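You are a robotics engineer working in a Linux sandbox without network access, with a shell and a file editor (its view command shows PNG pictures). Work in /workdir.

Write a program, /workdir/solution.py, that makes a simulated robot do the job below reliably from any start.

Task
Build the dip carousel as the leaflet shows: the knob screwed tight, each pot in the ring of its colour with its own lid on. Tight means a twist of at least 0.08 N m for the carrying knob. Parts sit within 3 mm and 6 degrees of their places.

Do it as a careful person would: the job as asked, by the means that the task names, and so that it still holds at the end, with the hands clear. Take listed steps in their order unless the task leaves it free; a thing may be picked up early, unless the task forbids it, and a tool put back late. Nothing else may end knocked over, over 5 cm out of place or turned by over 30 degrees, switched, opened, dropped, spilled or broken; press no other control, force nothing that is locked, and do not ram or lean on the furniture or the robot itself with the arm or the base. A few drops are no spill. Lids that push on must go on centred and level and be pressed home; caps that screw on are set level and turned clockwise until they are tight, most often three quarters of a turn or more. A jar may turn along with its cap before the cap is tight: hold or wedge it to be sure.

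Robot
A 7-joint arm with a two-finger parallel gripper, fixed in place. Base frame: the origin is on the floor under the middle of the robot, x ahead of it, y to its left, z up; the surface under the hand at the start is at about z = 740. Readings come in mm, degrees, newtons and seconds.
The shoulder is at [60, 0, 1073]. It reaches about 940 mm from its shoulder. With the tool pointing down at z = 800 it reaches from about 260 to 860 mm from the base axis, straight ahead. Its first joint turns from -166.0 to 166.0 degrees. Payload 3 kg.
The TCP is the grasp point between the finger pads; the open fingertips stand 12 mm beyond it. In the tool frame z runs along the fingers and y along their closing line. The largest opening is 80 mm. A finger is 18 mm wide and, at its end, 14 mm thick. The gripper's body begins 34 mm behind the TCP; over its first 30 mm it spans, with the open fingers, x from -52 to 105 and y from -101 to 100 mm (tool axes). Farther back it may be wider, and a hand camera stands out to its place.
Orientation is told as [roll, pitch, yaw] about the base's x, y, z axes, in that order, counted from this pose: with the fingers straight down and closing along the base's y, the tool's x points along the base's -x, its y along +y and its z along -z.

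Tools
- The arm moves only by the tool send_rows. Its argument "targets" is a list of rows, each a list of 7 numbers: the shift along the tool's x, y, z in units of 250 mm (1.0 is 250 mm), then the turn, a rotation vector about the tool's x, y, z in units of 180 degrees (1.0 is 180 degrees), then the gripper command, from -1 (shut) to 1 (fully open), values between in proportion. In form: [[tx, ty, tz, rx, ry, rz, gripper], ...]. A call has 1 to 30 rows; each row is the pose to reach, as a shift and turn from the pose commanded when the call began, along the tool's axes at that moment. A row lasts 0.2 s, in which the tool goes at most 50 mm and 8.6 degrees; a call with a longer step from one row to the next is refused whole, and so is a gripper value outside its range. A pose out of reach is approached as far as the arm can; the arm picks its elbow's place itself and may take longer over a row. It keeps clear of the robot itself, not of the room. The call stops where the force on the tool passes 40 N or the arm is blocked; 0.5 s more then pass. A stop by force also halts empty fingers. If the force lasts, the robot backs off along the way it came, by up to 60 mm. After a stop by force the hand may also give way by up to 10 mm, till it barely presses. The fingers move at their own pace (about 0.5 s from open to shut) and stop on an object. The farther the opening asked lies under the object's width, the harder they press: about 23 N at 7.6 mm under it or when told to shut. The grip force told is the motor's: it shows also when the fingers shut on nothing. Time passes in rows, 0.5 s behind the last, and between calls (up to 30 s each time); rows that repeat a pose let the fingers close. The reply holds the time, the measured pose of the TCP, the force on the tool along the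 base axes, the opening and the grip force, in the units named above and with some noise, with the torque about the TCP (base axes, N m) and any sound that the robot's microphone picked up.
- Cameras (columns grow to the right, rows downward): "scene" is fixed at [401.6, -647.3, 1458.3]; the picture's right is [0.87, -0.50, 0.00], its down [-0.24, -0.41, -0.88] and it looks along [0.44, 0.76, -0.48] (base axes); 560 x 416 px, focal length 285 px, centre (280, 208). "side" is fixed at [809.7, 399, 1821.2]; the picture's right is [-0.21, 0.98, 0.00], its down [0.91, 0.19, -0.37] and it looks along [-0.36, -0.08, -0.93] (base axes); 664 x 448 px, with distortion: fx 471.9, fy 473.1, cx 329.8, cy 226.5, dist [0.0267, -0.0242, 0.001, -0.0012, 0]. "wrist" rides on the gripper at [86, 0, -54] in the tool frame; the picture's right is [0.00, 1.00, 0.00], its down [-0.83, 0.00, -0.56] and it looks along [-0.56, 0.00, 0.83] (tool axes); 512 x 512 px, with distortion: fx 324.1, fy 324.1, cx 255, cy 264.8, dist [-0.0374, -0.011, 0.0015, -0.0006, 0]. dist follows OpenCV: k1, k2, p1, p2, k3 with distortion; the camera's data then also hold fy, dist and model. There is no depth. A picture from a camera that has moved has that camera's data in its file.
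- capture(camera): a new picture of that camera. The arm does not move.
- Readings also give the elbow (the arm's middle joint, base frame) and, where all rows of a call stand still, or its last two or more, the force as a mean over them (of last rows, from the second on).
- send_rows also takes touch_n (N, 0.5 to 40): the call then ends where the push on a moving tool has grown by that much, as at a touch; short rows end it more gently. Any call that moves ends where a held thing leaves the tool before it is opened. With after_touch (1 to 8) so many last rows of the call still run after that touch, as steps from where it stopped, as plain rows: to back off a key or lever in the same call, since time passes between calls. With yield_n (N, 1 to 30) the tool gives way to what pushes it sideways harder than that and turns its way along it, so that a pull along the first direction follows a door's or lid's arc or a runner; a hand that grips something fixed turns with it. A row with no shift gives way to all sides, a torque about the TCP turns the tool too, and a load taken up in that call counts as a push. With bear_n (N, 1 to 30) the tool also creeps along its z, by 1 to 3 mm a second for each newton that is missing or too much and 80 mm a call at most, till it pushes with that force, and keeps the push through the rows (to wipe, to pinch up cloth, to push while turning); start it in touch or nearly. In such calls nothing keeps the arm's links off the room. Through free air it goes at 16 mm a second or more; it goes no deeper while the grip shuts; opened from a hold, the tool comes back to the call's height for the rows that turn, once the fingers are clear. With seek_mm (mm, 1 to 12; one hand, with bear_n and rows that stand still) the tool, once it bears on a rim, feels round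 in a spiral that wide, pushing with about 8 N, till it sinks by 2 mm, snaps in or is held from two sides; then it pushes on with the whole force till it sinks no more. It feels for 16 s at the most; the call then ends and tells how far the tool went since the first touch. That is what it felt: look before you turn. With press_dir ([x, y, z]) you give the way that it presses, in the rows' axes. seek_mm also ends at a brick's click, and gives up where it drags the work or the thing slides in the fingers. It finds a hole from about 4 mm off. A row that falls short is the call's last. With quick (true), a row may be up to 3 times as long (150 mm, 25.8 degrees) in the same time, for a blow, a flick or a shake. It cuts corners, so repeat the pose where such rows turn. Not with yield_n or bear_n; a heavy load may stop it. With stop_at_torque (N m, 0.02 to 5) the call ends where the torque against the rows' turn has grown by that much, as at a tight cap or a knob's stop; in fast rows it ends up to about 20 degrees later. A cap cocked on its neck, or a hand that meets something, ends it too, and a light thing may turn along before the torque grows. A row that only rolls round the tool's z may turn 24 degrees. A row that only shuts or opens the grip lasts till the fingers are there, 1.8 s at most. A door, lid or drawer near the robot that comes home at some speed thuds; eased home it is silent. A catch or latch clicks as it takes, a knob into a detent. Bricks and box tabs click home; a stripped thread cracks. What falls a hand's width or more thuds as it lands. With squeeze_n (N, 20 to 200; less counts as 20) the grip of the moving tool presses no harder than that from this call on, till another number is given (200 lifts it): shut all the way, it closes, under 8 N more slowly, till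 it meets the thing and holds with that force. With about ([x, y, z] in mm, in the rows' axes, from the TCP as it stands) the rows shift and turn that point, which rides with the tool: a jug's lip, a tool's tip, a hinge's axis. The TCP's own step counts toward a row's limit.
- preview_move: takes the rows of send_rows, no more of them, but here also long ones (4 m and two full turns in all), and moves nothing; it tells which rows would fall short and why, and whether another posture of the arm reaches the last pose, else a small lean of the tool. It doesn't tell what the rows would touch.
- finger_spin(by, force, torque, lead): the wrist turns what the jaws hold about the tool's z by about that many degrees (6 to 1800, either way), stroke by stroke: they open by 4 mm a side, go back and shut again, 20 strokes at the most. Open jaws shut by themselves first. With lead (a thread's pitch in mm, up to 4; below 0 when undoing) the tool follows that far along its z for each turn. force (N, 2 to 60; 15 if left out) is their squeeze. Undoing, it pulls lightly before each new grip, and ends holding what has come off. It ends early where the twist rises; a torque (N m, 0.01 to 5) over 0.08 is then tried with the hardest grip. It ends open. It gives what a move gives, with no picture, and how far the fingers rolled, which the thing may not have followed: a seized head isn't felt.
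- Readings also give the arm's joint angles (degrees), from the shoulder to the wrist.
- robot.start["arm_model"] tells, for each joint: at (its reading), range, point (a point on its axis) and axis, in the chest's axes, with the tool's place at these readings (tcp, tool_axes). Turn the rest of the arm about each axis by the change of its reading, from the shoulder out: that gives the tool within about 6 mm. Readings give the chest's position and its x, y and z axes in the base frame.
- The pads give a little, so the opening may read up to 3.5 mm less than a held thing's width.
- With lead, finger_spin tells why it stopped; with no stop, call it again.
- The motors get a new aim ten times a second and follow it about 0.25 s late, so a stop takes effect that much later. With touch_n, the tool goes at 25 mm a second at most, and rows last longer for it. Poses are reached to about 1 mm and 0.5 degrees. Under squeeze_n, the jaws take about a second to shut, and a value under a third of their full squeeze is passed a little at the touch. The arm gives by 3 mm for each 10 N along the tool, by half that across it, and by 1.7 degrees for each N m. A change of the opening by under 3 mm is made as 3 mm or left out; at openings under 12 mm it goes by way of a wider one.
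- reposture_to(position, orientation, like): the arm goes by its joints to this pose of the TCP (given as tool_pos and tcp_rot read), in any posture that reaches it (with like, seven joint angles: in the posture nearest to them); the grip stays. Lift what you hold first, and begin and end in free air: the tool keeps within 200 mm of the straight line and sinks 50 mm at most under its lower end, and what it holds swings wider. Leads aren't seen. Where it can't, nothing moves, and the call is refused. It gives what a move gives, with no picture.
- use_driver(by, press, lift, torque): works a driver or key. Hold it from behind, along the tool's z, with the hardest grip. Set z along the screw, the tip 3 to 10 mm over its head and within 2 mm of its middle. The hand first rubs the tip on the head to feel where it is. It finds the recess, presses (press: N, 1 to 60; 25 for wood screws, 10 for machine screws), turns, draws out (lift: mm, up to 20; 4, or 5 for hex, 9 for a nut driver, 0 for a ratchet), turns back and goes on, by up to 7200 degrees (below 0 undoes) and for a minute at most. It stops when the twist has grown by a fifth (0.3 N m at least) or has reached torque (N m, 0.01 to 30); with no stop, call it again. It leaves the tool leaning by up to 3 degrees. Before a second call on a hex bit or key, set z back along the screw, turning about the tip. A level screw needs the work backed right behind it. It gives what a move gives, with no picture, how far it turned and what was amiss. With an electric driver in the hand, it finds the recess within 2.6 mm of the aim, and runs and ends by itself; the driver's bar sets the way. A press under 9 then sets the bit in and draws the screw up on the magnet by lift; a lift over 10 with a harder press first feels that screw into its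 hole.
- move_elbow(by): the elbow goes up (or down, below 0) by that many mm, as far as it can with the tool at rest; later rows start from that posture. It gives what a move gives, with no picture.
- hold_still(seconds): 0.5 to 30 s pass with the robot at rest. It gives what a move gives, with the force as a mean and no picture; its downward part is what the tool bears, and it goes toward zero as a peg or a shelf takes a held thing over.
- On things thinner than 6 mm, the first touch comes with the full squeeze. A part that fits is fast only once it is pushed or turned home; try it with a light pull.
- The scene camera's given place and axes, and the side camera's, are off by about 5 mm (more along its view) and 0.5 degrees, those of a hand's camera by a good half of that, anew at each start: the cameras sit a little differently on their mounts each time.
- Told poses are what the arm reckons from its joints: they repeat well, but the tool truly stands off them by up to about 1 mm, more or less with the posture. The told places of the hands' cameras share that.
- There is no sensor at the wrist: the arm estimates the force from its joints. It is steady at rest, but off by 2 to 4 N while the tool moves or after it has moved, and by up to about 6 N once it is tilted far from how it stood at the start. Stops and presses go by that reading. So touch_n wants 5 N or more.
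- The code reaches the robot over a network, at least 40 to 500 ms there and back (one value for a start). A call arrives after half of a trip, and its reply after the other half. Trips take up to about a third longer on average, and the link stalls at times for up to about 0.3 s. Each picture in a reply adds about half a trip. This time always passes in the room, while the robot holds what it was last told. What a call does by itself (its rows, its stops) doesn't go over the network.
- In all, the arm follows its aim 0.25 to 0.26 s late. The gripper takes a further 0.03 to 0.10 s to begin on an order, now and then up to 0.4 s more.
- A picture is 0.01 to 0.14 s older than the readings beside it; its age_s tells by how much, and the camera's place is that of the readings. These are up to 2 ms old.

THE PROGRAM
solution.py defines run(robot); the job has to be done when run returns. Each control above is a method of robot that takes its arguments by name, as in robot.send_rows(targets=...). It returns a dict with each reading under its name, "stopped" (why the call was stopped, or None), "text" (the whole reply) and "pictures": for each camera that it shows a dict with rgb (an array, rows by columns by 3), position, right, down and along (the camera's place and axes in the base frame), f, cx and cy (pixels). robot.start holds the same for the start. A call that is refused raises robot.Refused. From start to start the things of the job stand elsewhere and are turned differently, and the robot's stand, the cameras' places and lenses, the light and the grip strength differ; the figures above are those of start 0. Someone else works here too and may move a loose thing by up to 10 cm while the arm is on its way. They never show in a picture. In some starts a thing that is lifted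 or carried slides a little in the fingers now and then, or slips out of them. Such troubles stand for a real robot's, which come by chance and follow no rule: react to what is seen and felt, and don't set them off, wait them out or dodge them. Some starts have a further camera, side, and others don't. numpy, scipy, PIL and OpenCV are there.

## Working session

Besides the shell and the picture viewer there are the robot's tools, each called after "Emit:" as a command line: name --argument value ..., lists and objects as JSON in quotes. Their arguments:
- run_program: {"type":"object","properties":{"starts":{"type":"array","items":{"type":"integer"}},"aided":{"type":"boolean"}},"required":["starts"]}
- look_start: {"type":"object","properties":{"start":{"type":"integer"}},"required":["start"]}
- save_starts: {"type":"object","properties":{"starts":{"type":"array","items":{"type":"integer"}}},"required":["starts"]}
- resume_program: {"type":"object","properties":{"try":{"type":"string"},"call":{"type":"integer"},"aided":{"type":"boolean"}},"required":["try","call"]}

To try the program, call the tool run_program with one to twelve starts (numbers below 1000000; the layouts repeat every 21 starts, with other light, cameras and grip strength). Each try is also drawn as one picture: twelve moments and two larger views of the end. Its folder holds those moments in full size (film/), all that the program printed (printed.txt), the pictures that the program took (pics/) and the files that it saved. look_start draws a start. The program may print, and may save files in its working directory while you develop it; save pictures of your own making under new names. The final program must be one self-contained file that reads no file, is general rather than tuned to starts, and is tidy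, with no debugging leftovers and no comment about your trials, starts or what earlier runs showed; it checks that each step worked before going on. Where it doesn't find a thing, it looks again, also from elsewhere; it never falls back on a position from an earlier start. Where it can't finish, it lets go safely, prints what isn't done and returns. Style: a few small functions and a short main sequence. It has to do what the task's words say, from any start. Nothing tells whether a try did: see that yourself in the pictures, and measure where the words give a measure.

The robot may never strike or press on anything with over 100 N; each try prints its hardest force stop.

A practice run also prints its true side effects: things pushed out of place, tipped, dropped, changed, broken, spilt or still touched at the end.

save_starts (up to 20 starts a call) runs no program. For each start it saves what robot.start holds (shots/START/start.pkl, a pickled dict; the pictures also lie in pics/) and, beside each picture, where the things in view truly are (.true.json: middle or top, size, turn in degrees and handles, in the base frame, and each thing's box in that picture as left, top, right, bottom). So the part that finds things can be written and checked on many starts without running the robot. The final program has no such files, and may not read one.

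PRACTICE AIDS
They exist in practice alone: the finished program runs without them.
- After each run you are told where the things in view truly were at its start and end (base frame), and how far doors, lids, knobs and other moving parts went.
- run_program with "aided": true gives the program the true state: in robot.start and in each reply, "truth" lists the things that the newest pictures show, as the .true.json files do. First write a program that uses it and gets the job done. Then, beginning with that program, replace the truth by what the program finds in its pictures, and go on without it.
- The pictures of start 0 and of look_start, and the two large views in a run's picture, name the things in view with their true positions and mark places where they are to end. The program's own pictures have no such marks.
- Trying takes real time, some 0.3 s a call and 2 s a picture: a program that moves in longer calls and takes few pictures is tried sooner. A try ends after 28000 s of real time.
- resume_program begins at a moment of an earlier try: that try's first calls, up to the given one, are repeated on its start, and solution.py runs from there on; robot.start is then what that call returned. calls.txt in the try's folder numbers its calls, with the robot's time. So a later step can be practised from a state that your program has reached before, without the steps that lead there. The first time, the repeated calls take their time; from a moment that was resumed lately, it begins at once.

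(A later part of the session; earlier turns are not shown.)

```bash
cd /workdir && cat src/40_vision.py src/50_room.py
```

```text
# ---------------------------------------------------------------- seeing

NO_COLUMNS = np.zeros((0, 5))
CLEAR = 0.3     # the least support with which a part counts as seen
CHANCE = 0.22   # the support that a misplaced outline may gather
GREY = 0.23     # the strongest tint that the light gives to something grey


class Camera:
    """The wrist camera: its told place on the tool, and what is learnt about it from the foot."""

    def __init__(self, picture, arm):
        self.place = (np.array(picture["position"]) - arm.pos) @ arm.axes
        axes = np.stack([picture["right"], picture["down"], picture["along"]], 1)
        self.axes = Rotation.from_matrix(arm.axes.T @ axes).as_matrix()
        self.mount = np.zeros(6)   # shift and turn against its told place
        self.white = np.zeros(3)   # the marble's colour, as logarithms


def finger_boxes(opening):
    """The fingers as boxes (low corner, high corner) in the tool frame."""
    half = opening / 2
    right = [((-9.5, half, -9), (9.5, half + 14.5, 12)),
             ((-10.5, half + 8, -19), (10.5, half + 21, -9)),
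             ((-11, half + 10, -35), (11, half + 27, -19))]
    return right + [((a[0], -b[1], a[2]), (b[0], -a[1], b[2])) for a, b in right]


def box_points(low, high, spacing=np.inf):
    """A lattice of points on the faces of a box, corners included."""
    ticks = [np.linspace(a, b, int((b - a) / spacing) + 2) for a, b in zip(low, high)]
    points = np.stack(np.meshgrid(*ticks), -1).reshape(-1, 3)
    return points[(np.isclose(points, low) | np.isclose(points, high)).any(1)]


class View:
    """One wrist picture without distortion."""

    def __init__(self, picture, arm, camera):
        self.camera = camera
        self.told_eye, self.told_axes = arm.pos + arm.axes @ camera.place, arm.axes @ camera.axes
        self.lens = np.array([[picture["f"], 0, picture["cx"]],
                              [0, picture.get("fy", picture["f"]), picture["cy"]], [0, 0, 1]])
        rgb = np.asarray(picture["rgb"], np.float32)
        size = rgb.shape[1::-1]
        maps = cv2.initUndistortRectifyMap(self.lens, np.array(picture.get("dist", [0.0] * 5), float), None,
                                           self.lens, size, cv2.CV_32FC1)
        straight = cv2.remap(rgb, *maps, cv2.INTER_CUBIC, borderMode=cv2.BORDER_REPLICATE)
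        self.rgb = cv2.GaussianBlur(np.clip(straight, 0, 255), (0, 0), 0.7)
        self.grain = float(np.median(np.linalg.norm(self.rgb[:, 2:] - self.rgb[:, :-2], axis=2)))
        self.valid = np.zeros(rgb.shape[:2], np.uint8)
        self.valid[3:-3, 3:-3] = 1
        margin = 1.0 if camera.mount.any() else 4.0
        for low, high in finger_boxes(arm.width):
            corners = box_points(np.subtract(low, margin), np.add(high, margin))
            self.paint(self.valid, corners @ arm.axes.T + arm.pos, 0)

    @property
    def eye(self):
        return self.told_eye + self.told_axes @ self.camera.mount[:3]

    @property
    def axes(self):
        return self.told_axes @ cv2.Rodrigues(self.camera.mount[3:])[0]

    def project(self, points):
        rays = (points - self.eye) @ self.axes @ self.lens.T
        return rays[..., :2] / np.maximum(rays[..., 2:], 1e-3)

    def paint(self, image, points, value):
        """Fills the convex hull of the points' pictures."""
        if ((points - self.eye) @ self.axes[:, 2]).min() > 5:
            cv2.fillConvexPoly(image, cv2.convexHull(np.round(self.project(points)).astype(np.int32)), value)

    def shows(self, pixels):
        column, row = np.clip(np.round(pixels), 0, np.array(self.valid.shape[::-1]) - 1).astype(int).T
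        return self.valid[row, column] > 0

    def frames(self, part):
        """Whether some of the part may be in the picture."""
        ray = (part.centre - self.eye) @ self.axes
        return ray[2] > 0 and np.abs(ray[:2]).max() < 0.8 * ray[2] + 1.3 * part.shape.radius

    def sample(self, pixels):
        pixels = pixels.astype(np.float32)
        return cv2.remap(self.rgb, pixels[..., 0], pixels[..., 1], cv2.INTER_LINEAR)

    def onto(self, image, grid, z):
        """The image as it lies on the level plane at height z."""
        plane = np.array([[grid.cell, 0, grid.corner[0]], [0, grid.cell, grid.corner[1]], [0, 0, z]], float)
        plane[:, 2] -= self.eye
        mapping = self.lens @ self.axes.T @ plane
        flat = cv2.warpPerspective(image, mapping, grid.size, flags=cv2.INTER_LINEAR | cv2.WARP_INVERSE_MAP)
        depth = mapping[2, 0] * np.arange(grid.size[0]) + mapping[2, 1] * np.arange(grid.size[1])[:, None]
        flat[depth + mapping[2, 2] < 1] = 0
        return flat

    def edges(self, part, reach, blockers):
        """For each point of the outline: its normal in the picture, the way to the edge there, and its clarity."""
        points, tangents = outline(part, self.eye)
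        pixels = self.project(points)
        keep = self.shows(pixels) & ~hidden(points, self.eye, blockers)
        if keep.sum() < 8:
            return None
        points, pixels = points[keep], pixels[keep]
        along = unit(self.project(points + 0.1 * tangents[keep]) - pixels)
        normals = along[:, ::-1] * [1, -1]
        steps = np.arange(-reach - 1.5, reach + 1.6, 0.5)
        across = pixels[:, None] + normals[:, None] * steps[:, None]
        ahead, behind = self.sample(across + along[:, None]), self.sample(across - along[:, None])
        values = (ahead + behind + self.sample(across)) / 3
        slope = np.linalg.norm(values[:, 4:] - values[:, :-4], axis=2)
        skew = np.linalg.norm(ahead - behind, axis=2)[:, 2:-2]
        floor = 1.5 * self.grain + 0.06 * values.mean((1, 2))[:, None]
        clarity = slope**2 / (slope**2 + 4 * skew**2 + floor**2)
        peaks = (slope[:, 1:-1] >= slope[:, 2:]) & (slope[:, 1:-1] > slope[:, :-2])
        merit = peaks * clarity[:, 1:-1] * np.exp(-(steps[3:-3] / reach)**2)
        rows, best = np.arange(len(points)), merit.argmax(1)
        left, middle, right = (slope[rows, best + i] for i in range(3))
        offsets = steps[3:-3][best] + 0.25 * np.clip((left - right) / np.minimum(left - 2 * middle + right, -1e-6), -1, 1)
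        return points, normals, offsets, clarity[rows, best + 1] * peaks[rows, best]


@dataclass
class Grid:
    """A raster over the table; columns run along x and rows along y."""
    corner: np.ndarray
    size: tuple
    cell: float

    @staticmethod
    def around(centre, half, cell):
        count = int(2 * half / cell) + 1
        return Grid(np.array(centre[:2]) - half, (count, count), cell)

    def point(self, column, row, z):
        return at_height(self.corner + self.cell * np.array([column, row]), z)


def fit(views, part, freedom, reaches=(5, 3, 2), blockers=NO_COLUMNS, frame=np.eye(3), calibrate=False):
    """The part moved so that its outline meets the pictures' edges.

    freedom: how far it is expected to be off, in shifts along and turns about the axes of `frame`.
    With calibrate, the camera's mount is corrected too.
    """
    views = [view for view in views if view.frames(part)]
    spread = np.array([*freedom[:3], *np.radians(freedom[3:]), *np.multiply([4, 4, 4, 0.01, 0.01, 0.01], calibrate)])
    moved = np.zeros(12)
    for reach in reaches:
        rows, offsets, weights = [], [], []
        for view in views:
            found = view.edges(part, reach, blockers)
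            if found is None:
                continue
            points, normals, offset, clarity = found
            local = (points - view.eye) @ view.axes
            slope = np.c_[normals, -(normals * local[:, :2]).sum(1) / local[:, 2]] * view.lens[0, 0] / local[:, 2:]
            pull = slope @ view.axes.T
            rows.append(np.c_[pull @ frame, np.cross(points - part.centre, pull) @ frame,
                              -slope, -np.cross(local, slope)])
            offsets.append(offset)
            weights.append(clarity**2)
        if not rows:
            break
        rows, offsets, weights = np.concatenate(rows) * spread, np.concatenate(offsets), np.concatenate(weights)
        step = np.zeros(12)
        for scale in (reach, reach / 2, reach / 4, reach / 4):
            weight = 0.3 * weights / (1 + ((offsets - rows @ step) / scale)**2)**2
            step = np.linalg.solve((rows.T * weight) @ rows + np.eye(12), rows.T @ (weight * offsets) - moved)
        moved += step
        step = step * spread
        part = part.turned(frame @ step[3:6], part.centre + frame @ step[:3])
        views[0].camera.mount += step[6:]
    return rated(views, part, blockers)


def rated(views, part, blockers=NO_COLUMNS):
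    """The part with the support and the evidence that the pictures' edges give it."""
    found = [edges for edges in (view.edges(part, 1.5, blockers) for view in views) if edges is not None]
    hits = np.concatenate([[]] + [clarity * np.exp(-(offsets / 1.5)**2) for _, _, offsets, clarity in found])
    return replace(part, support=hits.sum() / (len(hits) + 10), evidence=(hits - CHANCE).sum())


def colours_at(views, points, blockers=NO_COLUMNS):
    """The logarithms of the colours in which the views show the points."""
    colours = [np.zeros((0, 3))]
    for view in views:
        pixels = view.project(points)
        keep = view.shows(pixels) & ~hidden(points, view.eye, blockers)
        if keep.any():
            colours.append(np.log(view.sample(pixels[None, keep])[0] + 8))
    return np.concatenate(colours)


def chroma(colours):
    """Colours without their brightness: the direction is the hue, the length its strength."""
    return colours @ np.array([[1, 0], [-0.5, 0.866], [-0.5, -0.866]], np.float32)


def tint_of(views, part, blockers=NO_COLUMNS):
    profile = np.array(part.shape.profile, float)
    middles = [(r, z) for r, z in (profile + np.roll(profile, -1, 0)) / 2 if r > part.shape.radius / 2]
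    points = np.concatenate([circle(r, z)[::3] for r, z in middles]) @ part.frame.T + part.pos
    colours = colours_at(views, points, blockers)
    return np.median(chroma(colours - views[0].camera.white), 0) if len(colours) else np.zeros(2)


def painted(views, part, blockers=NO_COLUMNS):
    """The part under the name that its colour gives it; None where no such part has that colour."""
    if part.kind == "foot":
        return part
    finishes, tint = FINISHES.get(part.kind), tint_of(views, part, blockers)
    if finishes is None:
        return part if np.linalg.norm(tint) < GREY else None
    colour = min(HUES if part.kind == "knob" else COLOURS, key=lambda name: abs(wrap(HUES[name] - bearing_of(tint))))
    if np.linalg.norm(tint) < 0.15 or colour not in finishes:
        return None
    return replace(part, colour=colour if finishes is COLOURS else "")


def looks_like(views, part, name, blockers):
    return getattr(painted(views, part, blockers), "name", None) == name


def mouth_amiss(views, part, blockers):
    """Whether the part is a pot whose mouth, which is darker than its rim, is covered or shows at its other end."""
    votes = 0
    for view, (z, side) in product(views if part.kind == "pot" else (), ((part.shape.height, 1), (0, -1))):
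        rim, inside = (circle(radius, z) @ part.frame.T + part.pos for radius in (22.8, 17))
        seen = np.all([view.shows(view.project(ring)) & ~hidden(ring, view.eye, blockers) for ring in (rim, inside)], 0)
        facing = side * unit(view.eye - rim.mean(0)) @ part.axis
        if facing > 0.25 and seen.sum() > 20:
            shade = np.median(colours_at([view], rim[seen]) - colours_at([view], inside[seen]))
            votes += side * facing * seen.sum() * (np.clip(shade, 0, 0.6) - 0.2)
    return votes < 0


def edge_field(views, grid, z):
    """On the plane at height z: the doubled direction of the edges, weighted by how well the views agree."""
    total, count = np.zeros((*grid.size[::-1], 2), np.float32), np.full(grid.size[::-1], 0.3, np.float32)
    for view in views:
        valid = cv2.erode(view.onto(view.valid, grid, z), np.ones((3, 3), np.uint8))
        x, y, wide, tall = cv2.boundingRect(valid)
        if not wide:
            continue
        window = Grid(grid.corner + grid.cell * np.array([x, y]), (wide, tall), grid.cell)
        blur = 0.4 * grid.cell * view.lens[0, 0] / max(view.eye[2] - z, 60)
        flat = view.onto(np.log(cv2.GaussianBlur(view.rgb, (0, 0), blur) + 20), window, z)
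        dx, dy = (cv2.Sobel(flat, -1, *order, scale=0.25) for order in ((1, 0), (0, 1)))
        xx, yy, xy = (np.einsum("ijk,ijk->ij", a, b) for a, b in ((dx, dx), (dy, dy), (dx, dy)))
        crop = np.s_[y:y + tall, x:x + wide]
        total[crop] += np.stack([xx - yy, 2 * xy], -1) * (valid[crop] / (xx + yy + 0.01))[..., None]
        count[crop] += valid[crop]
    return total / count[..., None]


def contours(part):
    """The part's edges as seen from above, as closed polygons, each at about one height."""
    rims = [part.shape.profile[i] for i in part.shape.rims]
    if abs(part.axis[2]) > 0.5:
        low = min(z * part.axis[2] for _, z in rims)
        return [circle(r, z) @ part.frame.T + part.pos for r, z in rims if r > 10 or z * part.axis[2] > low]
    across = unit(np.cross(UP, part.axis))
    return [part.pos + np.array([z * part.axis + side * r * across for side in (1, -1) for r, z in rims[::side]])]


def resemblance(edges, polygon, cell):
    """For each cell of an edge field: how well the polygon, put there, lies along the edges."""
    half = int(np.abs(polygon[:, :2]).max() / cell) + 2
    kernel = np.zeros((2 * half + 1, 2 * half + 1, 2), np.float32)
    for start, end in zip(polygon, np.roll(polygon, -1, 0)):
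        side = np.linalg.norm(end - start)
        cells = np.round(np.linspace(start, end, int(side) + 1, endpoint=False) / cell + half).astype(int)
        np.add.at(kernel, (cells[:, 1], cells[:, 0]), -heading(2 * bearing_of(end - start))[:2] * side / len(cells))
    kernel /= np.linalg.norm(kernel, axis=2).sum()
    return sum(cv2.filter2D(np.ascontiguousarray(edges[..., i]), -1, kernel[..., i]) for i in (0, 1))


def matches(views, grid, model, fields):
    """Scores and copies of the model at the places where its contours meet the edges."""
    model, scores = replace(model, pos=model.pos - at_height(model.centre, 0)), []
    for polygon in contours(model):
        z = 2 * round(polygon[:, 2].mean() / 2)
        if z not in fields:
            fields[z] = edge_field(views, grid, z)
        scores.append(resemblance(fields[z], polygon, grid.cell))
    score = np.mean(scores, 0)
    rows, columns = np.nonzero((score == cv2.dilate(score, np.ones((7, 7), np.uint8))) & (score > 0.15))
    return [(score[row, column], replace(model, pos=model.pos + grid.point(column, row, 0)))
            for row, column in zip(rows, columns)]


def likeliest(scored, count):
    return [part for _, part in sorted(scored, key=lambda pair: -pair[0])[:count]]


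def clearest(parts):
    return max(parts, key=lambda part: part.support)


def refind(views, part, span, freedom, blockers=NO_COLUMNS):
    """The part, looked for within span of its last place."""
    grid = Grid.around(part.centre, span + part.shape.radius + 8, 1.5)
    near = [(score, guess) for score, guess in matches(views, grid, part, {})
            if np.linalg.norm(guess.centre - part.centre) < span]
    return clearest(fit(views, guess, freedom, (6, 4, 3, 2), blockers) for guess in [part] + likeliest(near, 3))


def proposals(views, grid, kind, lean, level, fields, count):
    """The likeliest places of a part of that kind, lying with that lean on that level."""
    models = [Part(kind, np.zeros(3), turn("yz", [lean, angle])).resting(np.zeros(3), level)
              for angle in (range(0, 360, 20) if lean % 180 else [0])]
    return likeliest([pair for model in models for pair in matches(views, grid, model, fields)], count)


def best_attested(parts):
    return sorted((part for part in parts if part.support > CLEAR), key=lambda part: -part.merit)


def stands_free(views, part, blockers):
    """Whether the bare table shows round the part."""
    colours = colours_at(views, circle(part.shape.radius + 14)[::4] + at_height(part.centre, TABLE), blockers)
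    return len(colours) > 0 and np.median(np.linalg.norm(chroma(colours - views[0].camera.white), axis=1)) < GREY


def candidates(views, grid, stances, blockers):
    """What may be parts on the table in the given stances (kind, lean), the best attested first."""
    fields = {}
    guesses = [painted(views, guess, blockers) for kind, lean in stances
               for guess in proposals(views, grid, kind, lean, TABLE, fields, 24)]
    return best_attested(fit(views, guess, (5, 5, 0, 0, 0, 15), blockers=blockers) for guess in guesses if guess)


def variants(part):
    """Other ways in which a roughly fitted part may really lie."""
    turns = [10 * heading(angle) for angle in range(0, 360, 45)]
    if 50 < part.lean < 160:
        turns = [angle * UP for angle in range(0, 360, 30)]
        part = part.turned(np.radians(part.stance - part.lean) * unit(np.cross(UP, part.axis)), part.centre)
    return [part.turned(np.radians(rotation), part.centre + shift * part.axis)
            for rotation, shift in product(turns, (-6, 0, 6))]


def tumbled(views, grid, name, blockers):
    """What may be the named part in any stance and on top of anything, the best attested first."""
    def fitted(guesses, count):
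        rough = [fit(views, guess, (5, 5, 6, 15, 15, 15), (7, 5, 4), blockers) for guess in guesses
                 if looks_like(views, guess, name, blockers)]
        return [fit(views, part, (3, 3, 3, 10, 10, 10), (4, 3, 3, 2, 2, 2), blockers)
                for part in sorted(rough, key=lambda part: -part.evidence)[:count]]

    model, fields, places = part_named(name), {}, []
    found = fitted([replace(guess, colour=model.colour) for level in TABLE + np.arange(0, 130, 12)
                    for lean in model.shape.stances
                    for guess in proposals(views, grid, model.kind, lean, level, fields, 8)], 20)
    for _ in range(5):
        fresh = [part for part in found if all(np.linalg.norm(part.centre - place) > 3 for place in places)]
        for part in sorted(fresh, key=lambda part: -part.evidence)[:1]:
            places.append(part.centre)
            found += fitted(variants(part), 4)
    flipped = [part.turned(np.pi * part.frame[:, 0], part.centre) for part in found if mouth_amiss(views, part, blockers)]
    return best_attested(part for part in found + fitted(flipped, 4) if not mouth_amiss(views, part, blockers))


def find_rings(views, turntable, blockers):
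    """The turntable's five rings by colour."""
    def rings(angle):
        places = [RING_CIRCLE * heading(angle + 72 * i) + 9 * UP for i in range(5)]
        return [Part("ring", place).carried(turntable.pos, turntable.frame) for place in places]

    angle = max(np.arange(0, 72, 1.2), key=lambda a: sum(rated(views, ring, blockers).support for ring in rings(a)))
    found = [fit(views, ring, (1.5, 1.5, 1.5, 0, 0, 0), (3, 2), blockers) for ring in rings(angle)]
    angles = [wrap(bearing_of((ring.pos - turntable.pos) @ turntable.frame) - 72 * i, angle) for i, ring in enumerate(found)]
    angle = np.average(angles, weights=[ring.support**2 + 1e-6 for ring in found])
    hues = np.array([bearing_of(tint_of(views, ring, blockers)) for ring in found])
    _, order = linear_sum_assignment(np.abs(wrap(np.array([HUES[c] for c in COLOURS])[:, None] - hues)))
    return {colour: replace(rings(angle)[i], support=found[i].support) for colour, i in zip(COLOURS, order)}


# ---------------------------------------------------------------- room to move

SILL = 70.0   # how far things may jut out from the wall, above what the views take in
DAYLIGHT = heading(HUES["blue"])[:2]   # the tint that the table takes where the lamps reach it less


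def large_patches(mask, width, area):
    labels, _ = ndimage.label(ndimage.binary_opening(mask, np.ones((width, width))))
    return (np.bincount(labels.ravel())[labels] > area) & (labels > 0)


def bare(view, table_colour):
    """Where a view shows nothing but the table."""
    shade = np.log(cv2.GaussianBlur(view.rgb, (0, 0), 1.2) + 8) - table_colour
    bright, tint = shade.mean(2), chroma(shade)
    tint = tint - np.clip(tint @ DAYLIGHT, 0, 0.07)[..., None] * DAYLIGHT
    plain = ((np.linalg.norm(tint, axis=2) < 0.045) & (bright > -0.7) & (bright < 0.5)
             & (np.hypot(*np.gradient(bright)) < 0.03) & (view.valid > 0))
    return 255 * ndimage.binary_dilation(large_patches(plain, 5, 2500)).astype(np.uint8)


def before_wall(places, table, ahead):
    """How far the places lie in front of the wall: the line ahead along which the bare table ends most fully."""
    near = places[ndimage.binary_erosion(table, np.ones((3, 3))) & (np.linalg.norm(places, axis=2) < 700)]
    normals, bounds = [heading(ahead + angle)[:2] for angle in range(-45, 45)], np.arange(0, 720, 8)
    counts = np.array([np.histogram(near @ normal, bounds)[0] for normal in normals])
    drops = counts[:, :-3] - 2 * counts[:, 3:]
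    normal, bound = np.unravel_index(drops.argmax(), drops.shape)
    return bounds[bound + 4] - places @ normals[normal]


class Clutter:
    """What stands on the table besides the parts: the space that no view shows to be empty."""

    def __init__(self, views, parts, foot):
        self.grid = grid = Grid.around(foot.pos, 760, 8.0)
        table_colour = np.median(colours_at(views, np.r_[circle(110), circle(135)] + foot.pos), 0)
        levels = np.arange(TABLE, LOOKOUT - 50, grid.cell)
        empty = np.zeros((len(levels), *grid.size), bool)
        for view in views:
            mask = bare(view, table_colour)
            empty |= np.array([view.onto(mask, grid, z) > 200 for z in levels])
        heights = ndimage.grey_opening(np.cumprod(~empty, 0).sum(0), 2) * self.past_edge(empty[0])
        places = grid.corner + grid.cell * np.indices(grid.size).T
        for x, y, radius, _, top in columns_of(parts):
            gap = np.linalg.norm(places - [x, y], axis=2) - radius
            heights[(gap < 12) | ((gap < 60) & (TABLE + grid.cell * heights < top + 12))] = 0
        self.heights = heights
        layers = np.arange(len(levels) + 14)[:, None, None]
        wall = before_wall(places - foot.pos[:2], empty[0], azimuth(foot.pos))
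        solid = (layers < heights) | (wall < np.minimum(grid.cell * layers / 2, SILL))
        self.distances = ndimage.distance_transform_edt(~solid) - ndimage.distance_transform_edt(solid)

    def past_edge(self, table):
        """The cells that lie beyond the table's near edge, as seen from the robot."""
        table = ndimage.binary_erosion(large_patches(table, 4, 2500))
        robot = ((SHOULDER[:2] - self.grid.corner) / self.grid.cell)[::-1]
        return np.any([ndimage.affine_transform(table, [share, share], robot * (1 - share), order=0)
                       for share in np.linspace(0.3, 1, 50)], 0)

    def clearance(self, points):
        cells = np.moveaxis(points - self.grid.point(0, 0, TABLE), -1, 0)[::-1] / self.grid.cell
        return self.grid.cell * ndimage.map_coordinates(self.distances, cells, order=1, mode="nearest")
```

```bash
cd /workdir && cat src/55_plan.py
```

```text
BODY_BOXES = [((-20, -101, -60), (20, 101, -34)), ((-31, -101, -105), (31, 101, -60)),
              ((-52, -16, -82), (-28, 16, -45)), ((-45, -45, -160), (45, 45, -105)),
              ((-92, -32, -160), (-45, 32, -105))]
CAMERA_OUTLINE = [(30, -85), (76, -62), (96, -47), (110, -67), (90, -83), (30, -100)]
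BODY = np.concatenate([box_points(low, high, 12) for low, high in BODY_BOXES] +
                      [np.linspace((a[0], y, a[1]), (b[0], y, b[1]), 6) for y in (-13, 0, 13)
                       for a, b in zip(CAMERA_OUTLINE, CAMERA_OUTLINE[1:])])
BALL = unit(box_points((-1, -1, -1), (1, 1, 1), 0.9))
SLACK = 7.0   # between an open finger and the part
FIRST_TURN = 60   # by which the knob is turned onto the thread before it is let go
YAWS = range(0, 360, 10)
TILTS = range(-55, 65, 5)
SLIDES, SHORTS = (0, 5, -5, 13, -13, 26, -26), (0, 4, 8)   # makeshift grips, for parts that lie cramped or far off


@lru_cache(maxsize=64)
def finger_points(opening):
    return np.concatenate([box_points(low, high, 7) for low, high in finger_boxes(opening)])


def endwise(load):
    """Whether a part, given in the tool's frame, has its ends towards the fingers."""
    return abs(load.axis[1]) > 0.7


def girth(load):
    """How far apart the fingers are when they hold the part."""
    drums, height = load.shape.drums, -load.pos @ load.axis
    return load.shape.height if endwise(load) else 2 * (drums[-1] if height > drums[-1][1] else drums[0])[0]


def opening_for(load):
    return min(girth(load) + 2 * SLACK, 80.0)


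def distance(aside, above):
    """The distance from a cylinder, given the distances from its side and from its end."""
    return np.where((aside > 0) & (above > 0), np.hypot(aside, above), np.maximum(aside, above))


def gaps(points, columns):
    """For each column, its distance from the nearest of the points."""
    aside = np.linalg.norm(points[:, None, :2] - columns[:, :2], axis=2) - columns[:, 2]
    return distance(aside, points[:, 2:] - columns[:, 4]).min(0)


def body_gap(pose, load):
    """How far the gripper's body keeps from the table and from the part that it holds."""
    x, y, z = ((BODY - load.pos) @ load.frame).T
    own = [distance(np.hypot(x, y) - r, np.maximum(z - high, low - z)).min() for r, low, high in load.shape.drums]
    return min((BODY @ pose.axes[2]).min() + pose.pos[2] - TABLE, *own)


def tilt_cost(tilt):
    return 0.5 * min(abs(tilt), 10) + 0.003 * tilt**2 if abs(tilt) < 66 else np.inf


@dataclass
class Room:
    """Rates poses of the hand among the clutter and the parts' columns. It shuns poses in which a step failed."""
    clutter: Clutter
    columns: np.ndarray
    snags: list

    def snags_near(self, pose):
        return sum(np.linalg.norm((snag.pos - pose.pos)[:2]) < 50 and pose.pos[2] < snag.pos[2] + 30
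                   and abs(wrap(snag.yaw - pose.yaw)) < 35 for snag in self.snags)

    def margins(self, pose, opening, load=None):
        """How far the hand, with its wrist and its load, keeps from each part and from the clutter."""
        wrist, forearm, *_ = pose.posture()
        points = [np.r_[BODY, finger_points(opening), 60 * BALL - WRIST_BACK * UP] @ pose.axes.T + pose.pos,
                  wrist + 65 * BALL, wrist - 100 * forearm + 60 * BALL]
        if load is not None:
            for x, y, radius, bottom, _ in load.carried(pose.pos, pose.axes).columns():
                points += [circle(share * radius, bottom)[::3] + [x, y, 0] for share in (1, 0.7, 0.35)]
        points = np.concatenate(points)
        near = np.linalg.norm(self.columns[:, :2] - pose.pos[:2], axis=1) < 260 + self.columns[:, 2]
        return gaps(points, self.columns[near]), self.clutter.clearance(points).min()

    def cost(self, pose, part):
        """How awkward it is to hold the part, where it is, in that pose; infinite where that can't be done."""
        load = pose.holding(part)
        own = body_gap(pose, load)
        cost = tilt_cost(pose.tilt) + max(8 - own, 0)**2 / 4 + 15 * self.snags_near(pose)
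        for _, _, stretch, joint6, joint7 in (pose.posture(), pose.raised(70).posture()):
            if own < 3 or not (SHORTEST < stretch < LONGEST and 5 < joint6 < 165 and abs(joint7 + 45) < 152):
                return np.inf
            cost += max(stretch - LONGEST + 12, 0) / 4 + max(20 - joint6, 0) / 4 + abs(joint7 + 45) / 150
        parts, clutter = self.margins(pose, opening_for(load))
        if (parts < 1).any() or clutter < -30:
            return np.inf
        return cost + (np.maximum(14 - parts, 0)**2).sum() / 10 + max(20 - clutter, 0)**2 / 25

    def spot_cost(self, spot, radius):
        """How cramped or far off a place on the table is for a part of that radius."""
        free = min(*(np.linalg.norm(self.columns[:, :2] - spot[:2], axis=1) - self.columns[:, 2]),
                   self.clutter.clearance(at_height(spot, TABLE)[None])[0]) - radius
        return max(90 - free, 0)**2 / 150 + 100 * max(8 - free, 0) + abs(radius_of(spot) - 580) / 40

    def route(self, start, goal, opening, load=None):
        """Waypoints to the goal, in an arc or round a corner. A load is carried no higher than it has to be."""
        inner, outer = sorted((start, goal), key=lambda pose: radius_of(pose.pos))
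        corner = replace(outer, pos=polar(radius_of(inner.pos), azimuth(outer.pos), outer.pos[2])).unwound()
        levels = np.arange(min(start.pos[2], goal.pos[2]), LOOKOUT + 70, 15)
        ways = []
        for poses in ([start, *sweep(start, goal)], [start, *sweep(start, corner), *sweep(corner, goal)]):
            needed = [next((z for z in levels if self.free(pose.at(z).within_reach(), opening, load, (start, goal))),
                           levels[-1]) for pose in poses]
            needed[0], needed[-1] = max(needed[0], start.pos[2]), max(needed[-1], goal.pos[2])
            needed = ndimage.maximum_filter1d(needed, 2 * len(poses) if load is None else 3, mode="nearest")
            heights = np.minimum(np.maximum.accumulate(needed), np.maximum.accumulate(needed[::-1])[::-1])
            ways.append([pose.at(z).within_reach() for pose, z in zip(poses, heights)])
        return min(ways, key=lambda way: max(pose.pos[2] for pose in way) + len(way)) + [goal]

    def free(self, pose, opening, load=None, ends=()):
        parts, clutter = self.margins(pose, opening, load)
        least = min([15] + [self.margins(end, opening)[1] - 3 for end in ends
                            if np.linalg.norm((end.pos - pose.pos)[:2]) < 60])
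        return clutter > least and (parts > 10).all() and not self.snags_near(pose)


def cheapest(options):
    return min(options, key=lambda option: option[0])


def tip_depth(tilt):
    """How far the fingertips reach below the grasp point."""
    return 12 * np.cos(np.radians(tilt)) + 9.5 * abs(np.sin(np.radians(tilt)))


def upright_tilt(load):
    """The tilt of the tool that brings a part, given in the tool's frame, upright."""
    return np.degrees(np.arctan2(load.axis[0], -load.axis[2]))


def grasp_pose(part, yaw, tilt, slide=0, short=0):
    """The pose that takes the part, with the fingertips clear of what lies under them; or one aside or short of it."""
    load, (base, *others) = Pose(part.pos, yaw, tilt).holding(part), part.shape.drums
    height = part.shape.height / 2 if endwise(load) else part.shape.stances[part.stance]
    if part.stance == 0 and others and base[0] > others[0][0]:
        height = max(height, base[2] + tip_depth(upright_tilt(load)) + 2)
    pos = part.pos + part.axis * height
    pos = at_height(pos, max(pos[2], max(part.bottom, TABLE) + tip_depth(tilt) + 2))
    return Pose(pos + slide * heading(yaw) - short * tool_axes(yaw, tilt)[:, 2], yaw, tilt)


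def pinched(load):
    """Whether the pads cover enough of the part's axis."""
    x, _, z = (load.pos + np.arange(0.5, load.shape.height)[:, None] * load.axis).T
    return ((np.abs(x) < 6) & (-9 < z) & (z < 12)).sum() >= 5


def best_grasp(room, part, onward):
    """The cost and the pose of the best grasp; onward(load) is the cost of what follows it."""
    if 8 < part.lean < 172:
        choices = bearing_of(part.axis) + np.arange(0, 360, 90 if abs(part.lean - 90) < 15 else 180)[:, None]
    else:
        choices = [YAWS]
    best = np.inf, None
    for slide, short, tilt, yaws in product(SLIDES, SHORTS, sorted(TILTS, key=abs), choices):
        makeshift = 100 * (slide != 0) + abs(slide) + 5 * short
        if makeshift + tilt_cost(tilt) < best[0]:
            poses = [grasp_pose(part, yaw, tilt, slide, short) for yaw in yaws]
            if not makeshift or pinched(poses[0].holding(part)):
                cost, pose = cheapest((makeshift + room.cost(pose, part), pose) for pose in poses)
                if cost < best[0]:
                    best = cheapest([best, (cost + onward(pose.holding(part)), pose)])
    return best


def seating_pose(load, place, yaw):
    """The pose that brings the load upright to that place."""
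    pose = Pose(place, yaw, upright_tilt(load))
    return replace(pose, pos=place - pose.axes @ load.pos)


def release_height(seat, load):
    """Where the load is let go: on its seat, or as far down the rod as the palm allows."""
    return max(seat.pos[2], ROD_TOP - 29 + load.pos @ load.axis) if seat.kind in STACK else seat.pos[2]


def best_seating(room, load, seat):
    """The cost and the yaw of the best way to bring the load to its seat. The knob needs room to be turned."""
    if endwise(load) or tilt_cost(upright_tilt(load)) == np.inf:
        return np.inf, None
    seat = replace(seat, pos=at_height(seat.pos, release_height(seat, load)))
    costs = np.array([room.cost(seating_pose(load, seat.pos, yaw), seat) for yaw in YAWS])
    if seat.kind == "knob":
        costs = np.max([np.roll(costs, step) for step in range(FIRST_TURN // YAWS.step + 1)], 0)
    return costs.min(), YAWS[costs.argmin()]


def on_table(load, spot, yaw, tilt):
    """The pose that brings the load onto that spot of the table, and the part as it then lies."""
    axes = tool_axes(yaw, tilt)
    part = load.carried(np.zeros(3), axes).resting(spot, TABLE)
    return Pose(part.pos - axes @ load.pos, yaw, tilt), part


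def parking_tilts(load):
    """Costs and tilts for putting the load on the table, the best first: it should end in a handy stance."""
    exact = [wrap(upright_tilt(load) + side * lean) for lean in load.shape.stances for side in (1, -1)]
    options = [(np.inf, 0)]
    for tilt in {*TILTS, *exact}:
        pose, part = on_table(load, SHOULDER, 0, tilt)
        if body_gap(pose, load) > 5 and pose.pos[2] - tip_depth(tilt) > TABLE:
            rest = part.settled()
            cost = 300 if rest is None else abs(part.lean - rest.lean) + rest.lean * ((rest.kind, rest.stance) not in STANCES)
            options.append((cost + tilt_cost(tilt), tilt))
    return sorted(options)


def best_parking(room, load, spots):
    """The pose that puts the load on one of the spots so that it is easy to take again, and the part as it then lies."""
    best = np.inf, None, None
    spots = sorted(((room.spot_cost(spot, load.shape.radius), spot) for spot in spots), key=lambda pair: pair[0])[:10]
    for (stance_cost, tilt), (spot_cost, spot), yaw in product(parking_tilts(load), spots, YAWS[::2]):
        cost = stance_cost + spot_cost
        if cost < best[0]:
            pose, part = on_table(load, spot, yaw, tilt)
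            cost += room.cost(pose, part) - tilt_cost(tilt)
            if cost < best[0] and part.shape.steady < part.lean < 170:
                cost += min(60, *(room.cost(grasp_pose(part, bearing_of(part.axis), steep), part) for steep in (35, 45)))
            best = cheapest([best, (cost, pose, part)])
    return best[1:]
```

```bash
cd /workdir && sed -n 1,300p src/60_job.py
```

```text
# ---------------------------------------------------------------- finding things

BOTH_SIDES = ((-85, -10), (85, -10))
ALL_SIDES = ((-85, 10), (0, 25), (85, -15), (175, 0))


class Job:
    """The robot and what it knows of the table."""

    def __init__(self, robot):
        self.robot, self.arm = robot, Arm(robot)
        self.mishaps = (Setback, robot.Refused, ValueError, cv2.error)
        self.camera = Camera(robot.start["pictures"]["wrist"], self.arm)
        self.foot = self.clutter = None
        self.loose, self.seated, self.rings = {}, {}, {}
        self.lost = {}                              # where parts were last known to be
        self.first_views, self.first_parts = [], []
        self.load = None                            # the held part, in the tool's frame
        self.tight = False
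        self.snags = []                             # the poses in which steps with the present part have failed
        self.shifts = cycle((0, 8, -8))             # so that each survey looks from other places

    def known(self, without=None):
        return [part for part in (self.foot, *self.loose.values(), *self.seated.values()) if part.name != without]

    def room(self, without=None):
        return Room(self.clutter, columns_of(self.known(without)), self.snags)

    def spots(self):
        """Places that are known to be on the table."""
        return [(a.centre + b.centre) / 2 for a, b in combinations_with_replacement(self.first_parts, 2)]

    def look(self, *poses):
        """Views from the poses, or from here."""
        views = []
            if pose is not None:
                self.arm.unwind()
                self.arm.move(pose)
            views.append(View(self.robot.capture(camera="wrist")["pictures"]["wrist"], self.arm, self.camera))
        return views

    def travel(self, goal):
        """Goes to the goal, clear of everything known; the last stretch is felt for where there is little room."""
        arm, room = self.arm, self.room()
        if self.load is None:
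            arm.unwind()
        way = room.route(arm.pose, goal, arm.opening, self.load)
        if room.margins(goal, arm.opening)[1] > 25:
            return arm.move(*way)
        arm.move(*way[:-1])
        if arm.feel(goal, 15, step=5):
            raise Setback("the hand met something on its way down")

    def holds(self):
        return self.load is not None and self.arm.opening == 0 and -5 < self.arm.width - girth(self.load) < 2.5

    def held(self):
        return self.load.carried(self.arm.pos, self.arm.axes)

    def seat(self, name):
        """The part as it is to stand."""
        part = part_named(name)
        under = self.foot
        if part.colour:
            under = self.rings[part.colour] if part.kind == "pot" else self.seated[f"{part.colour} pot"]
        return replace(part, pos=at_height(under.pos, TABLE + SEAT_HEIGHTS[part.kind]))

    def undone(self):
        return [name for name in ORDER if name not in self.seated or (name == "knob" and not self.tight)]


def viewpoint(target, yaw, tilt, distance):
    """The pose in which the camera looks at the target from that far."""
    camera = np.array([86.0, 0, -54]) + distance * np.array([-0.56, 0, 0.83])
    return Pose(target - tool_axes(yaw, tilt) @ camera, yaw, tilt).within_reach()


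def lookouts(radius, angles, tilt):
    return [Pose(polar(radius, angle, LOOKOUT), angle, tilt) for angle in angles]


def look_around(job, target, sides):
    """Views of the target from these sides (yaw, tilt), each from as near as there is room."""
    views, room = [], job.room()
    for yaw, tilt in sides if job.arm.pose.yaw < azimuth(job.arm.pos) + 45 else sides[::-1]:
        poses = [viewpoint(target, azimuth(target) + yaw, tilt, distance) for distance in (270, 330, 390, 450)]
        job.travel(next((pose for pose in poses if room.free(pose, job.arm.opening)), poses[-1]))
        views += job.look()
    return views


def calibrate(job, foot):
    """Looks at the foot from all sides, to learn its place and the camera's error. Returns the views."""
    target, ahead = foot.pos + 60 * UP, azimuth(foot.pos)
    job.camera.mount[:] = 0
    views = job.look(*(viewpoint(target, ahead + yaw, tilt, 230) for yaw, tilt in ALL_SIDES))
    rough, tries = refind(views[1:2], foot, 30, (10, 10, 0, 0, 0, 0)), []
    for depth in range(-12, 13, 3):   # the rims of the foot's chamfer are easily mistaken for each other
        job.camera.mount[2] = depth
        rough = fit(views, rough, (10, 10, 0, 0, 0, 0), (5, 3, 2, 2, 2) if tries else (12, 8, 5, 3, 2, 2), calibrate=True)
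        tries.append((rough, job.camera.mount.copy()))
    foot, job.camera.mount = max(tries, key=lambda pair: pair[0].support)
    dbg("calib", foot.pos, job.camera.mount[:3], np.degrees(job.camera.mount[3:]), job.camera.place, Rotation.from_matrix(job.camera.axes).as_rotvec(degrees=True), [rated([view], foot).support for view in views])  #dbg
    if min(rated([view], foot).support for view in views) < CLEAR:
        raise Setback("the foot is not where it seemed to be")
    job.foot = foot
    job.camera.white = np.median(colours_at(views, foot.pos + circle(50, 26)), 0)
    return views


def find_foot(job):
    views = []
    for pose in lookouts(400, (30, 0, 60, -30, 90, -60), 5):
        job.arm.rise(LOOKOUT)
        views += job.look(pose)
        found = candidates(views, Grid.around(polar(300, 0, 0), 900, 4.0), [("foot", 0)], NO_COLUMNS)
        if found:
            with suppress(Setback):
                return calibrate(job, found[0])
            views.clear()
    raise Setback("the foot was not found")


def stranger(job, part):
    """Whether what looks a little like a part is some other thing, which has stood there from the beginning."""
    before = rated(job.first_views, part)
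    return before.support > CHANCE and before.merit < 100 and not any(part.overlaps(old) for old in job.first_parts)


def echo(job, views, part, blockers=NO_COLUMNS):
    """Whether what looks like a part is a known one, which the pictures show better. An open pot resembles a lid."""
    twins = [other for other in job.known() if other is not job.foot
             and np.linalg.norm(other.centre - part.centre) < (35 if other.colour == part.colour != "" else 10)]
    dbg("   twin", part.support, [rated(views, other, blockers).support for other in twins]) if twins and part.support > 0.3 else 0  #dbg
    return any(rated(views, other, blockers).support > part.support + 0.06
               or (other.kind == "pot" and np.linalg.norm((other.pos - part.centre)[:2]) < 12
                   and not mouth_amiss(views, other, blockers))
               for other in twins)


def scan(job, views, stances):
    """What may be parts on the table, the best attested first."""
    fixed = [job.foot, *job.seated.values()]
    grid, blockers = Grid.around(polar(500, azimuth(job.foot.pos), 0), 720, 2.5), columns_of(fixed)
    return [part for part in candidates(views, grid, stances, blockers) if part.merit > 25 and not stranger(job, part)
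            and stands_free(views, part, blockers) and not any(part.overlaps(other) for other in fixed)]


def survey(job, views=()):
    """Looks over the whole table and notes the loose parts. Returns the views."""
    ahead = azimuth(job.foot.pos) + next(job.shifts)
    wanted = [name for name in ORDER if name not in job.seated]
    stances = [(kind, lean) for kind, lean in STANCES if any(name.endswith(kind) for name in wanted)]
    job.arm.rise(LOOKOUT)
    job.arm.opening = 80.0
    views = [*views, *job.look(*lookouts(420, ahead + np.linspace(40, -44, 4), 5),
                               *lookouts(620, ahead + np.linspace(-45, 30, 5), 10),
                               *lookouts(700, ahead + np.linspace(20, -55, 4), 0),
                               *lookouts(470, ahead + np.linspace(-70, 50, 5), 25))]
    job.lost.update({name: part.centre for name, part in job.loose.items()})
    job.loose = {}
    for part in scan(job, views, stances):
        if part.name in wanted and not any(part.overlaps(other) for other in job.loose.values()):
            job.loose.setdefault(part.name, part)
    dbg("survey", *(f"{name}:{part.support:.2f}*{part.merit:.0f}" + f"/{part.lean:.0f}" * int(part.lean > 5) for name, part in job.loose.items()), "missing", set(wanted) - set(job.loose))  #dbg
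    return views


def get_bearings(job):
    """Finds the foot, the parts and whatever else stands on the table."""
    views = find_foot(job)
    job.arm.rise(LOOKOUT)
    behind = polar(radius_of(job.foot.pos) + 170, azimuth(job.foot.pos) - 15, LOOKOUT)
    views += job.look(Pose(behind, azimuth(behind) + 135, 15).within_reach())   # shows how the leaflet leans back
    job.first_views = survey(job, views)
    job.first_parts = job.known()
    job.clutter = Clutter(job.first_views, job.first_parts, job.foot)


def find(job, name):
    """Finds a part that has been moved or has fallen: first over the whole table, then from close by."""
    model, places = part_named(name), [job.lost.get(name, job.foot.centre)]
    views = survey(job)
    job.loose.pop(name, None)
    for part in scan(job, views, [(model.kind, lean) for lean in model.shape.stances]):
        if part.name == name and not any(part.overlaps(other) for other in job.known()):
            places = [part.centre] + places * int(np.linalg.norm((part.centre - places[0])[:2]) > 110)
            break
    found = []
    for place in places:
        views = look_around(job, at_height(place, TABLE + 30), ALL_SIDES)
        seen = tumbled(views, Grid.around(place, 130 + model.shape.radius, 2.0), name, columns_of(job.known()))
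        found += [part for part in seen if part.merit > 15 and not stranger(job, part) and not echo(job, views, part)]
    dbg_found(job, name, found)  #dbg
    if not found:
        raise Setback(f"the {name} was not found")
    part = best_attested(found)[0]
    if not accept(job, part):
        job.loose[name] = part.settled() if part.bottom < TABLE + 2.5 and abs(part.lean - part.stance) < 5 else part


def confirm(job, name):
    """Checks from here that the part is still where it was. Returns its exact place."""
    views, old = job.look(), job.loose.pop(name)
    job.lost[name], blockers = old.centre, columns_of(job.known())
    part = refind(views, old, 25, (5, 5, 0, 0, 0, 15), blockers)
    if name == "turntable":
        rings = tuple(ring.seen_from(part.pos, part.frame) for ring in find_rings(views, part, blockers).values())
        part = rated(views, replace(part, rings=rings), blockers)
    dbg("confirm", name, part.support, part.centre - old.centre, truth_gap(part))  #dbg
    if part.support < CLEAR or (part.colour and not looks_like(views, part, name, blockers)) \
            or mouth_amiss(views, part, blockers):
        raise Setback(f"the {name} is not where it was")
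    return part


def check_load(job, views):
    """Finds how the part lies in the jaws now: it may have slid or swivelled between them, or rolled."""
    held, closing = job.held(), job.arm.axes[:, 1]
    frame = np.stack([np.cross(closing, held.axis), closing, held.axis], 1)
    swivel, rolls = min(200 / held.shape.radius, 8), (-8, -4, 0, 4, 8) if held.rings else (0,)
    guesses = [held.turned(frame @ np.radians([0, angle, roll]), held.centre + job.arm.axes @ [x, 0, z])
               for x, z, angle, roll in product(range(-6, 7, 3), range(-2, 8, 3), (-swivel, 0, swivel), rolls)]
    moved = clearest(fit(views, guess, (3, 0.3, 3, 0.3, 5, 5), (6, 4, 3, 2), frame=frame) for guess in guesses)
    still = fit(views, held, (0.4, 0.3, 0.4, 0.3, 0.5, 1), (3, 2), frame=frame)
    dbg_load(job, still, moved)  #dbg
    if max(moved.support, still.support) < CLEAR:
        raise Setback(f"the {held.name} lies askew in the jaws")
    if moved.support > 1.25 * still.support + 0.06:
        job.load = moved.seen_from(job.arm.pos, job.arm.axes)


def track_foot(job, views, blockers, least):
    """Follows the carousel if it has been moved by at least that far. Returns whether it has."""
    base = job.seated.get("turntable", job.foot)
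    blockers = columns_of([part for part in (*blockers, *job.seated.values()) if part.pos[2] > base.pos[2]])
    seen = refind(views, base, 120, (5, 5, 0, 0, 0, 0), blockers)
    shift = seen.pos - base.pos
    dbg("   foot", shift, seen.support, rated(views, base, blockers).support) if np.linalg.norm(shift) > 1.5 else 0  #dbg
    if np.linalg.norm(shift) < least or seen.support < max(CLEAR, 1.3 * rated(views, base, blockers).support):
        return False
    for part in (job.foot, *job.seated.values(), *job.rings.values()):
        part.pos = part.pos + shift
    return True


def look_at_carousel(job, expected=()):
    """Looks at the carousel from two sides and updates the places of its parts. Returns the views."""
    views = look_around(job, job.foot.pos + 60 * UP, BOTH_SIDES)
    track_foot(job, views, expected, 2)
    if "turntable" in job.seated:
        turntable = job.seated["turntable"]
        rings = find_rings(views, turntable, columns_of([p for p in (*expected, *job.seated.values()) if p is not turntable]))
        dbg("rings", bearing_of(rings["red"].pos - job.foot.pos), [ring.support for ring in rings.values()])  #dbg
        if np.median([ring.support for ring in rings.values()]) < CLEAR:
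            raise Setback("the turntable's rings can't be made out")
        for part in job.seated.values():
            if part.colour:
                part.pos = part.pos + rings[part.colour].pos - job.rings[part.colour].pos
        job.rings = rings
    return views


def accept(job, part):
    """Counts a seen part as seated if it stands in its place. Returns whether it does."""
    seat = job.seat(part.name)
    lowest = TIGHT_KNOB if part.kind == "knob" else seat.pos[2]
    if (part.support < CLEAR or part.lean > 5 or np.linalg.norm((part.pos - seat.pos)[:2]) > 3.5
            or not lowest - 2.8 < part.pos[2] < seat.pos[2] + 2.8):
        return False
    seat.pos = at_height((part if part.colour else seat).pos, (part if part.kind == "knob" else seat).pos[2])
    job.seated[part.name] = seat
    return True


def sits(job, name, views=None):
    """Whether the pictures show the part in its place."""
    job.seated.pop(name, None)
    views = views or look_at_carousel(job, [job.seat(name)])
    seat = job.seat(name)
    above = columns_of([part for part in job.known() if part.kind not in ("foot", "turntable")
                        and part.centre[2] > seat.pos[2]])
    heights = np.linspace(TIGHT_KNOB, seat.pos[2], 3) if name == "knob" else seat.pos[2:]
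    part = clearest(fit(views, replace(seat, pos=at_height(seat.pos, z)), (2, 2, 3, 5, 5, 0), blockers=above) for z in heights)
    dbg("inspect", name, part.support, part.pos - seat.pos, part.lean, truth_of(name))  #dbg
    return not echo(job, views, part, above) and not mouth_amiss(views, part, above) and accept(job, part)


# ---------------------------------------------------------------- handling things

HOVER = 60.0   # above a grasp
PROBES = [(0, 0), (1.8, 0), (-1.8, 0), (3.6, 0), (-3.6, 0), (0, 1.8), (0, -1.8), (5.4, 0), (-5.4, 0)]


def centred(load):
    """The load as the closing jaws align it."""
    axis = unit(load.axis * ([0, 1, 0] if endwise(load) else [1, 0, 1]))
    return load.turned(np.cross(load.axis, axis), load.centre * [1, 0, 1])
```

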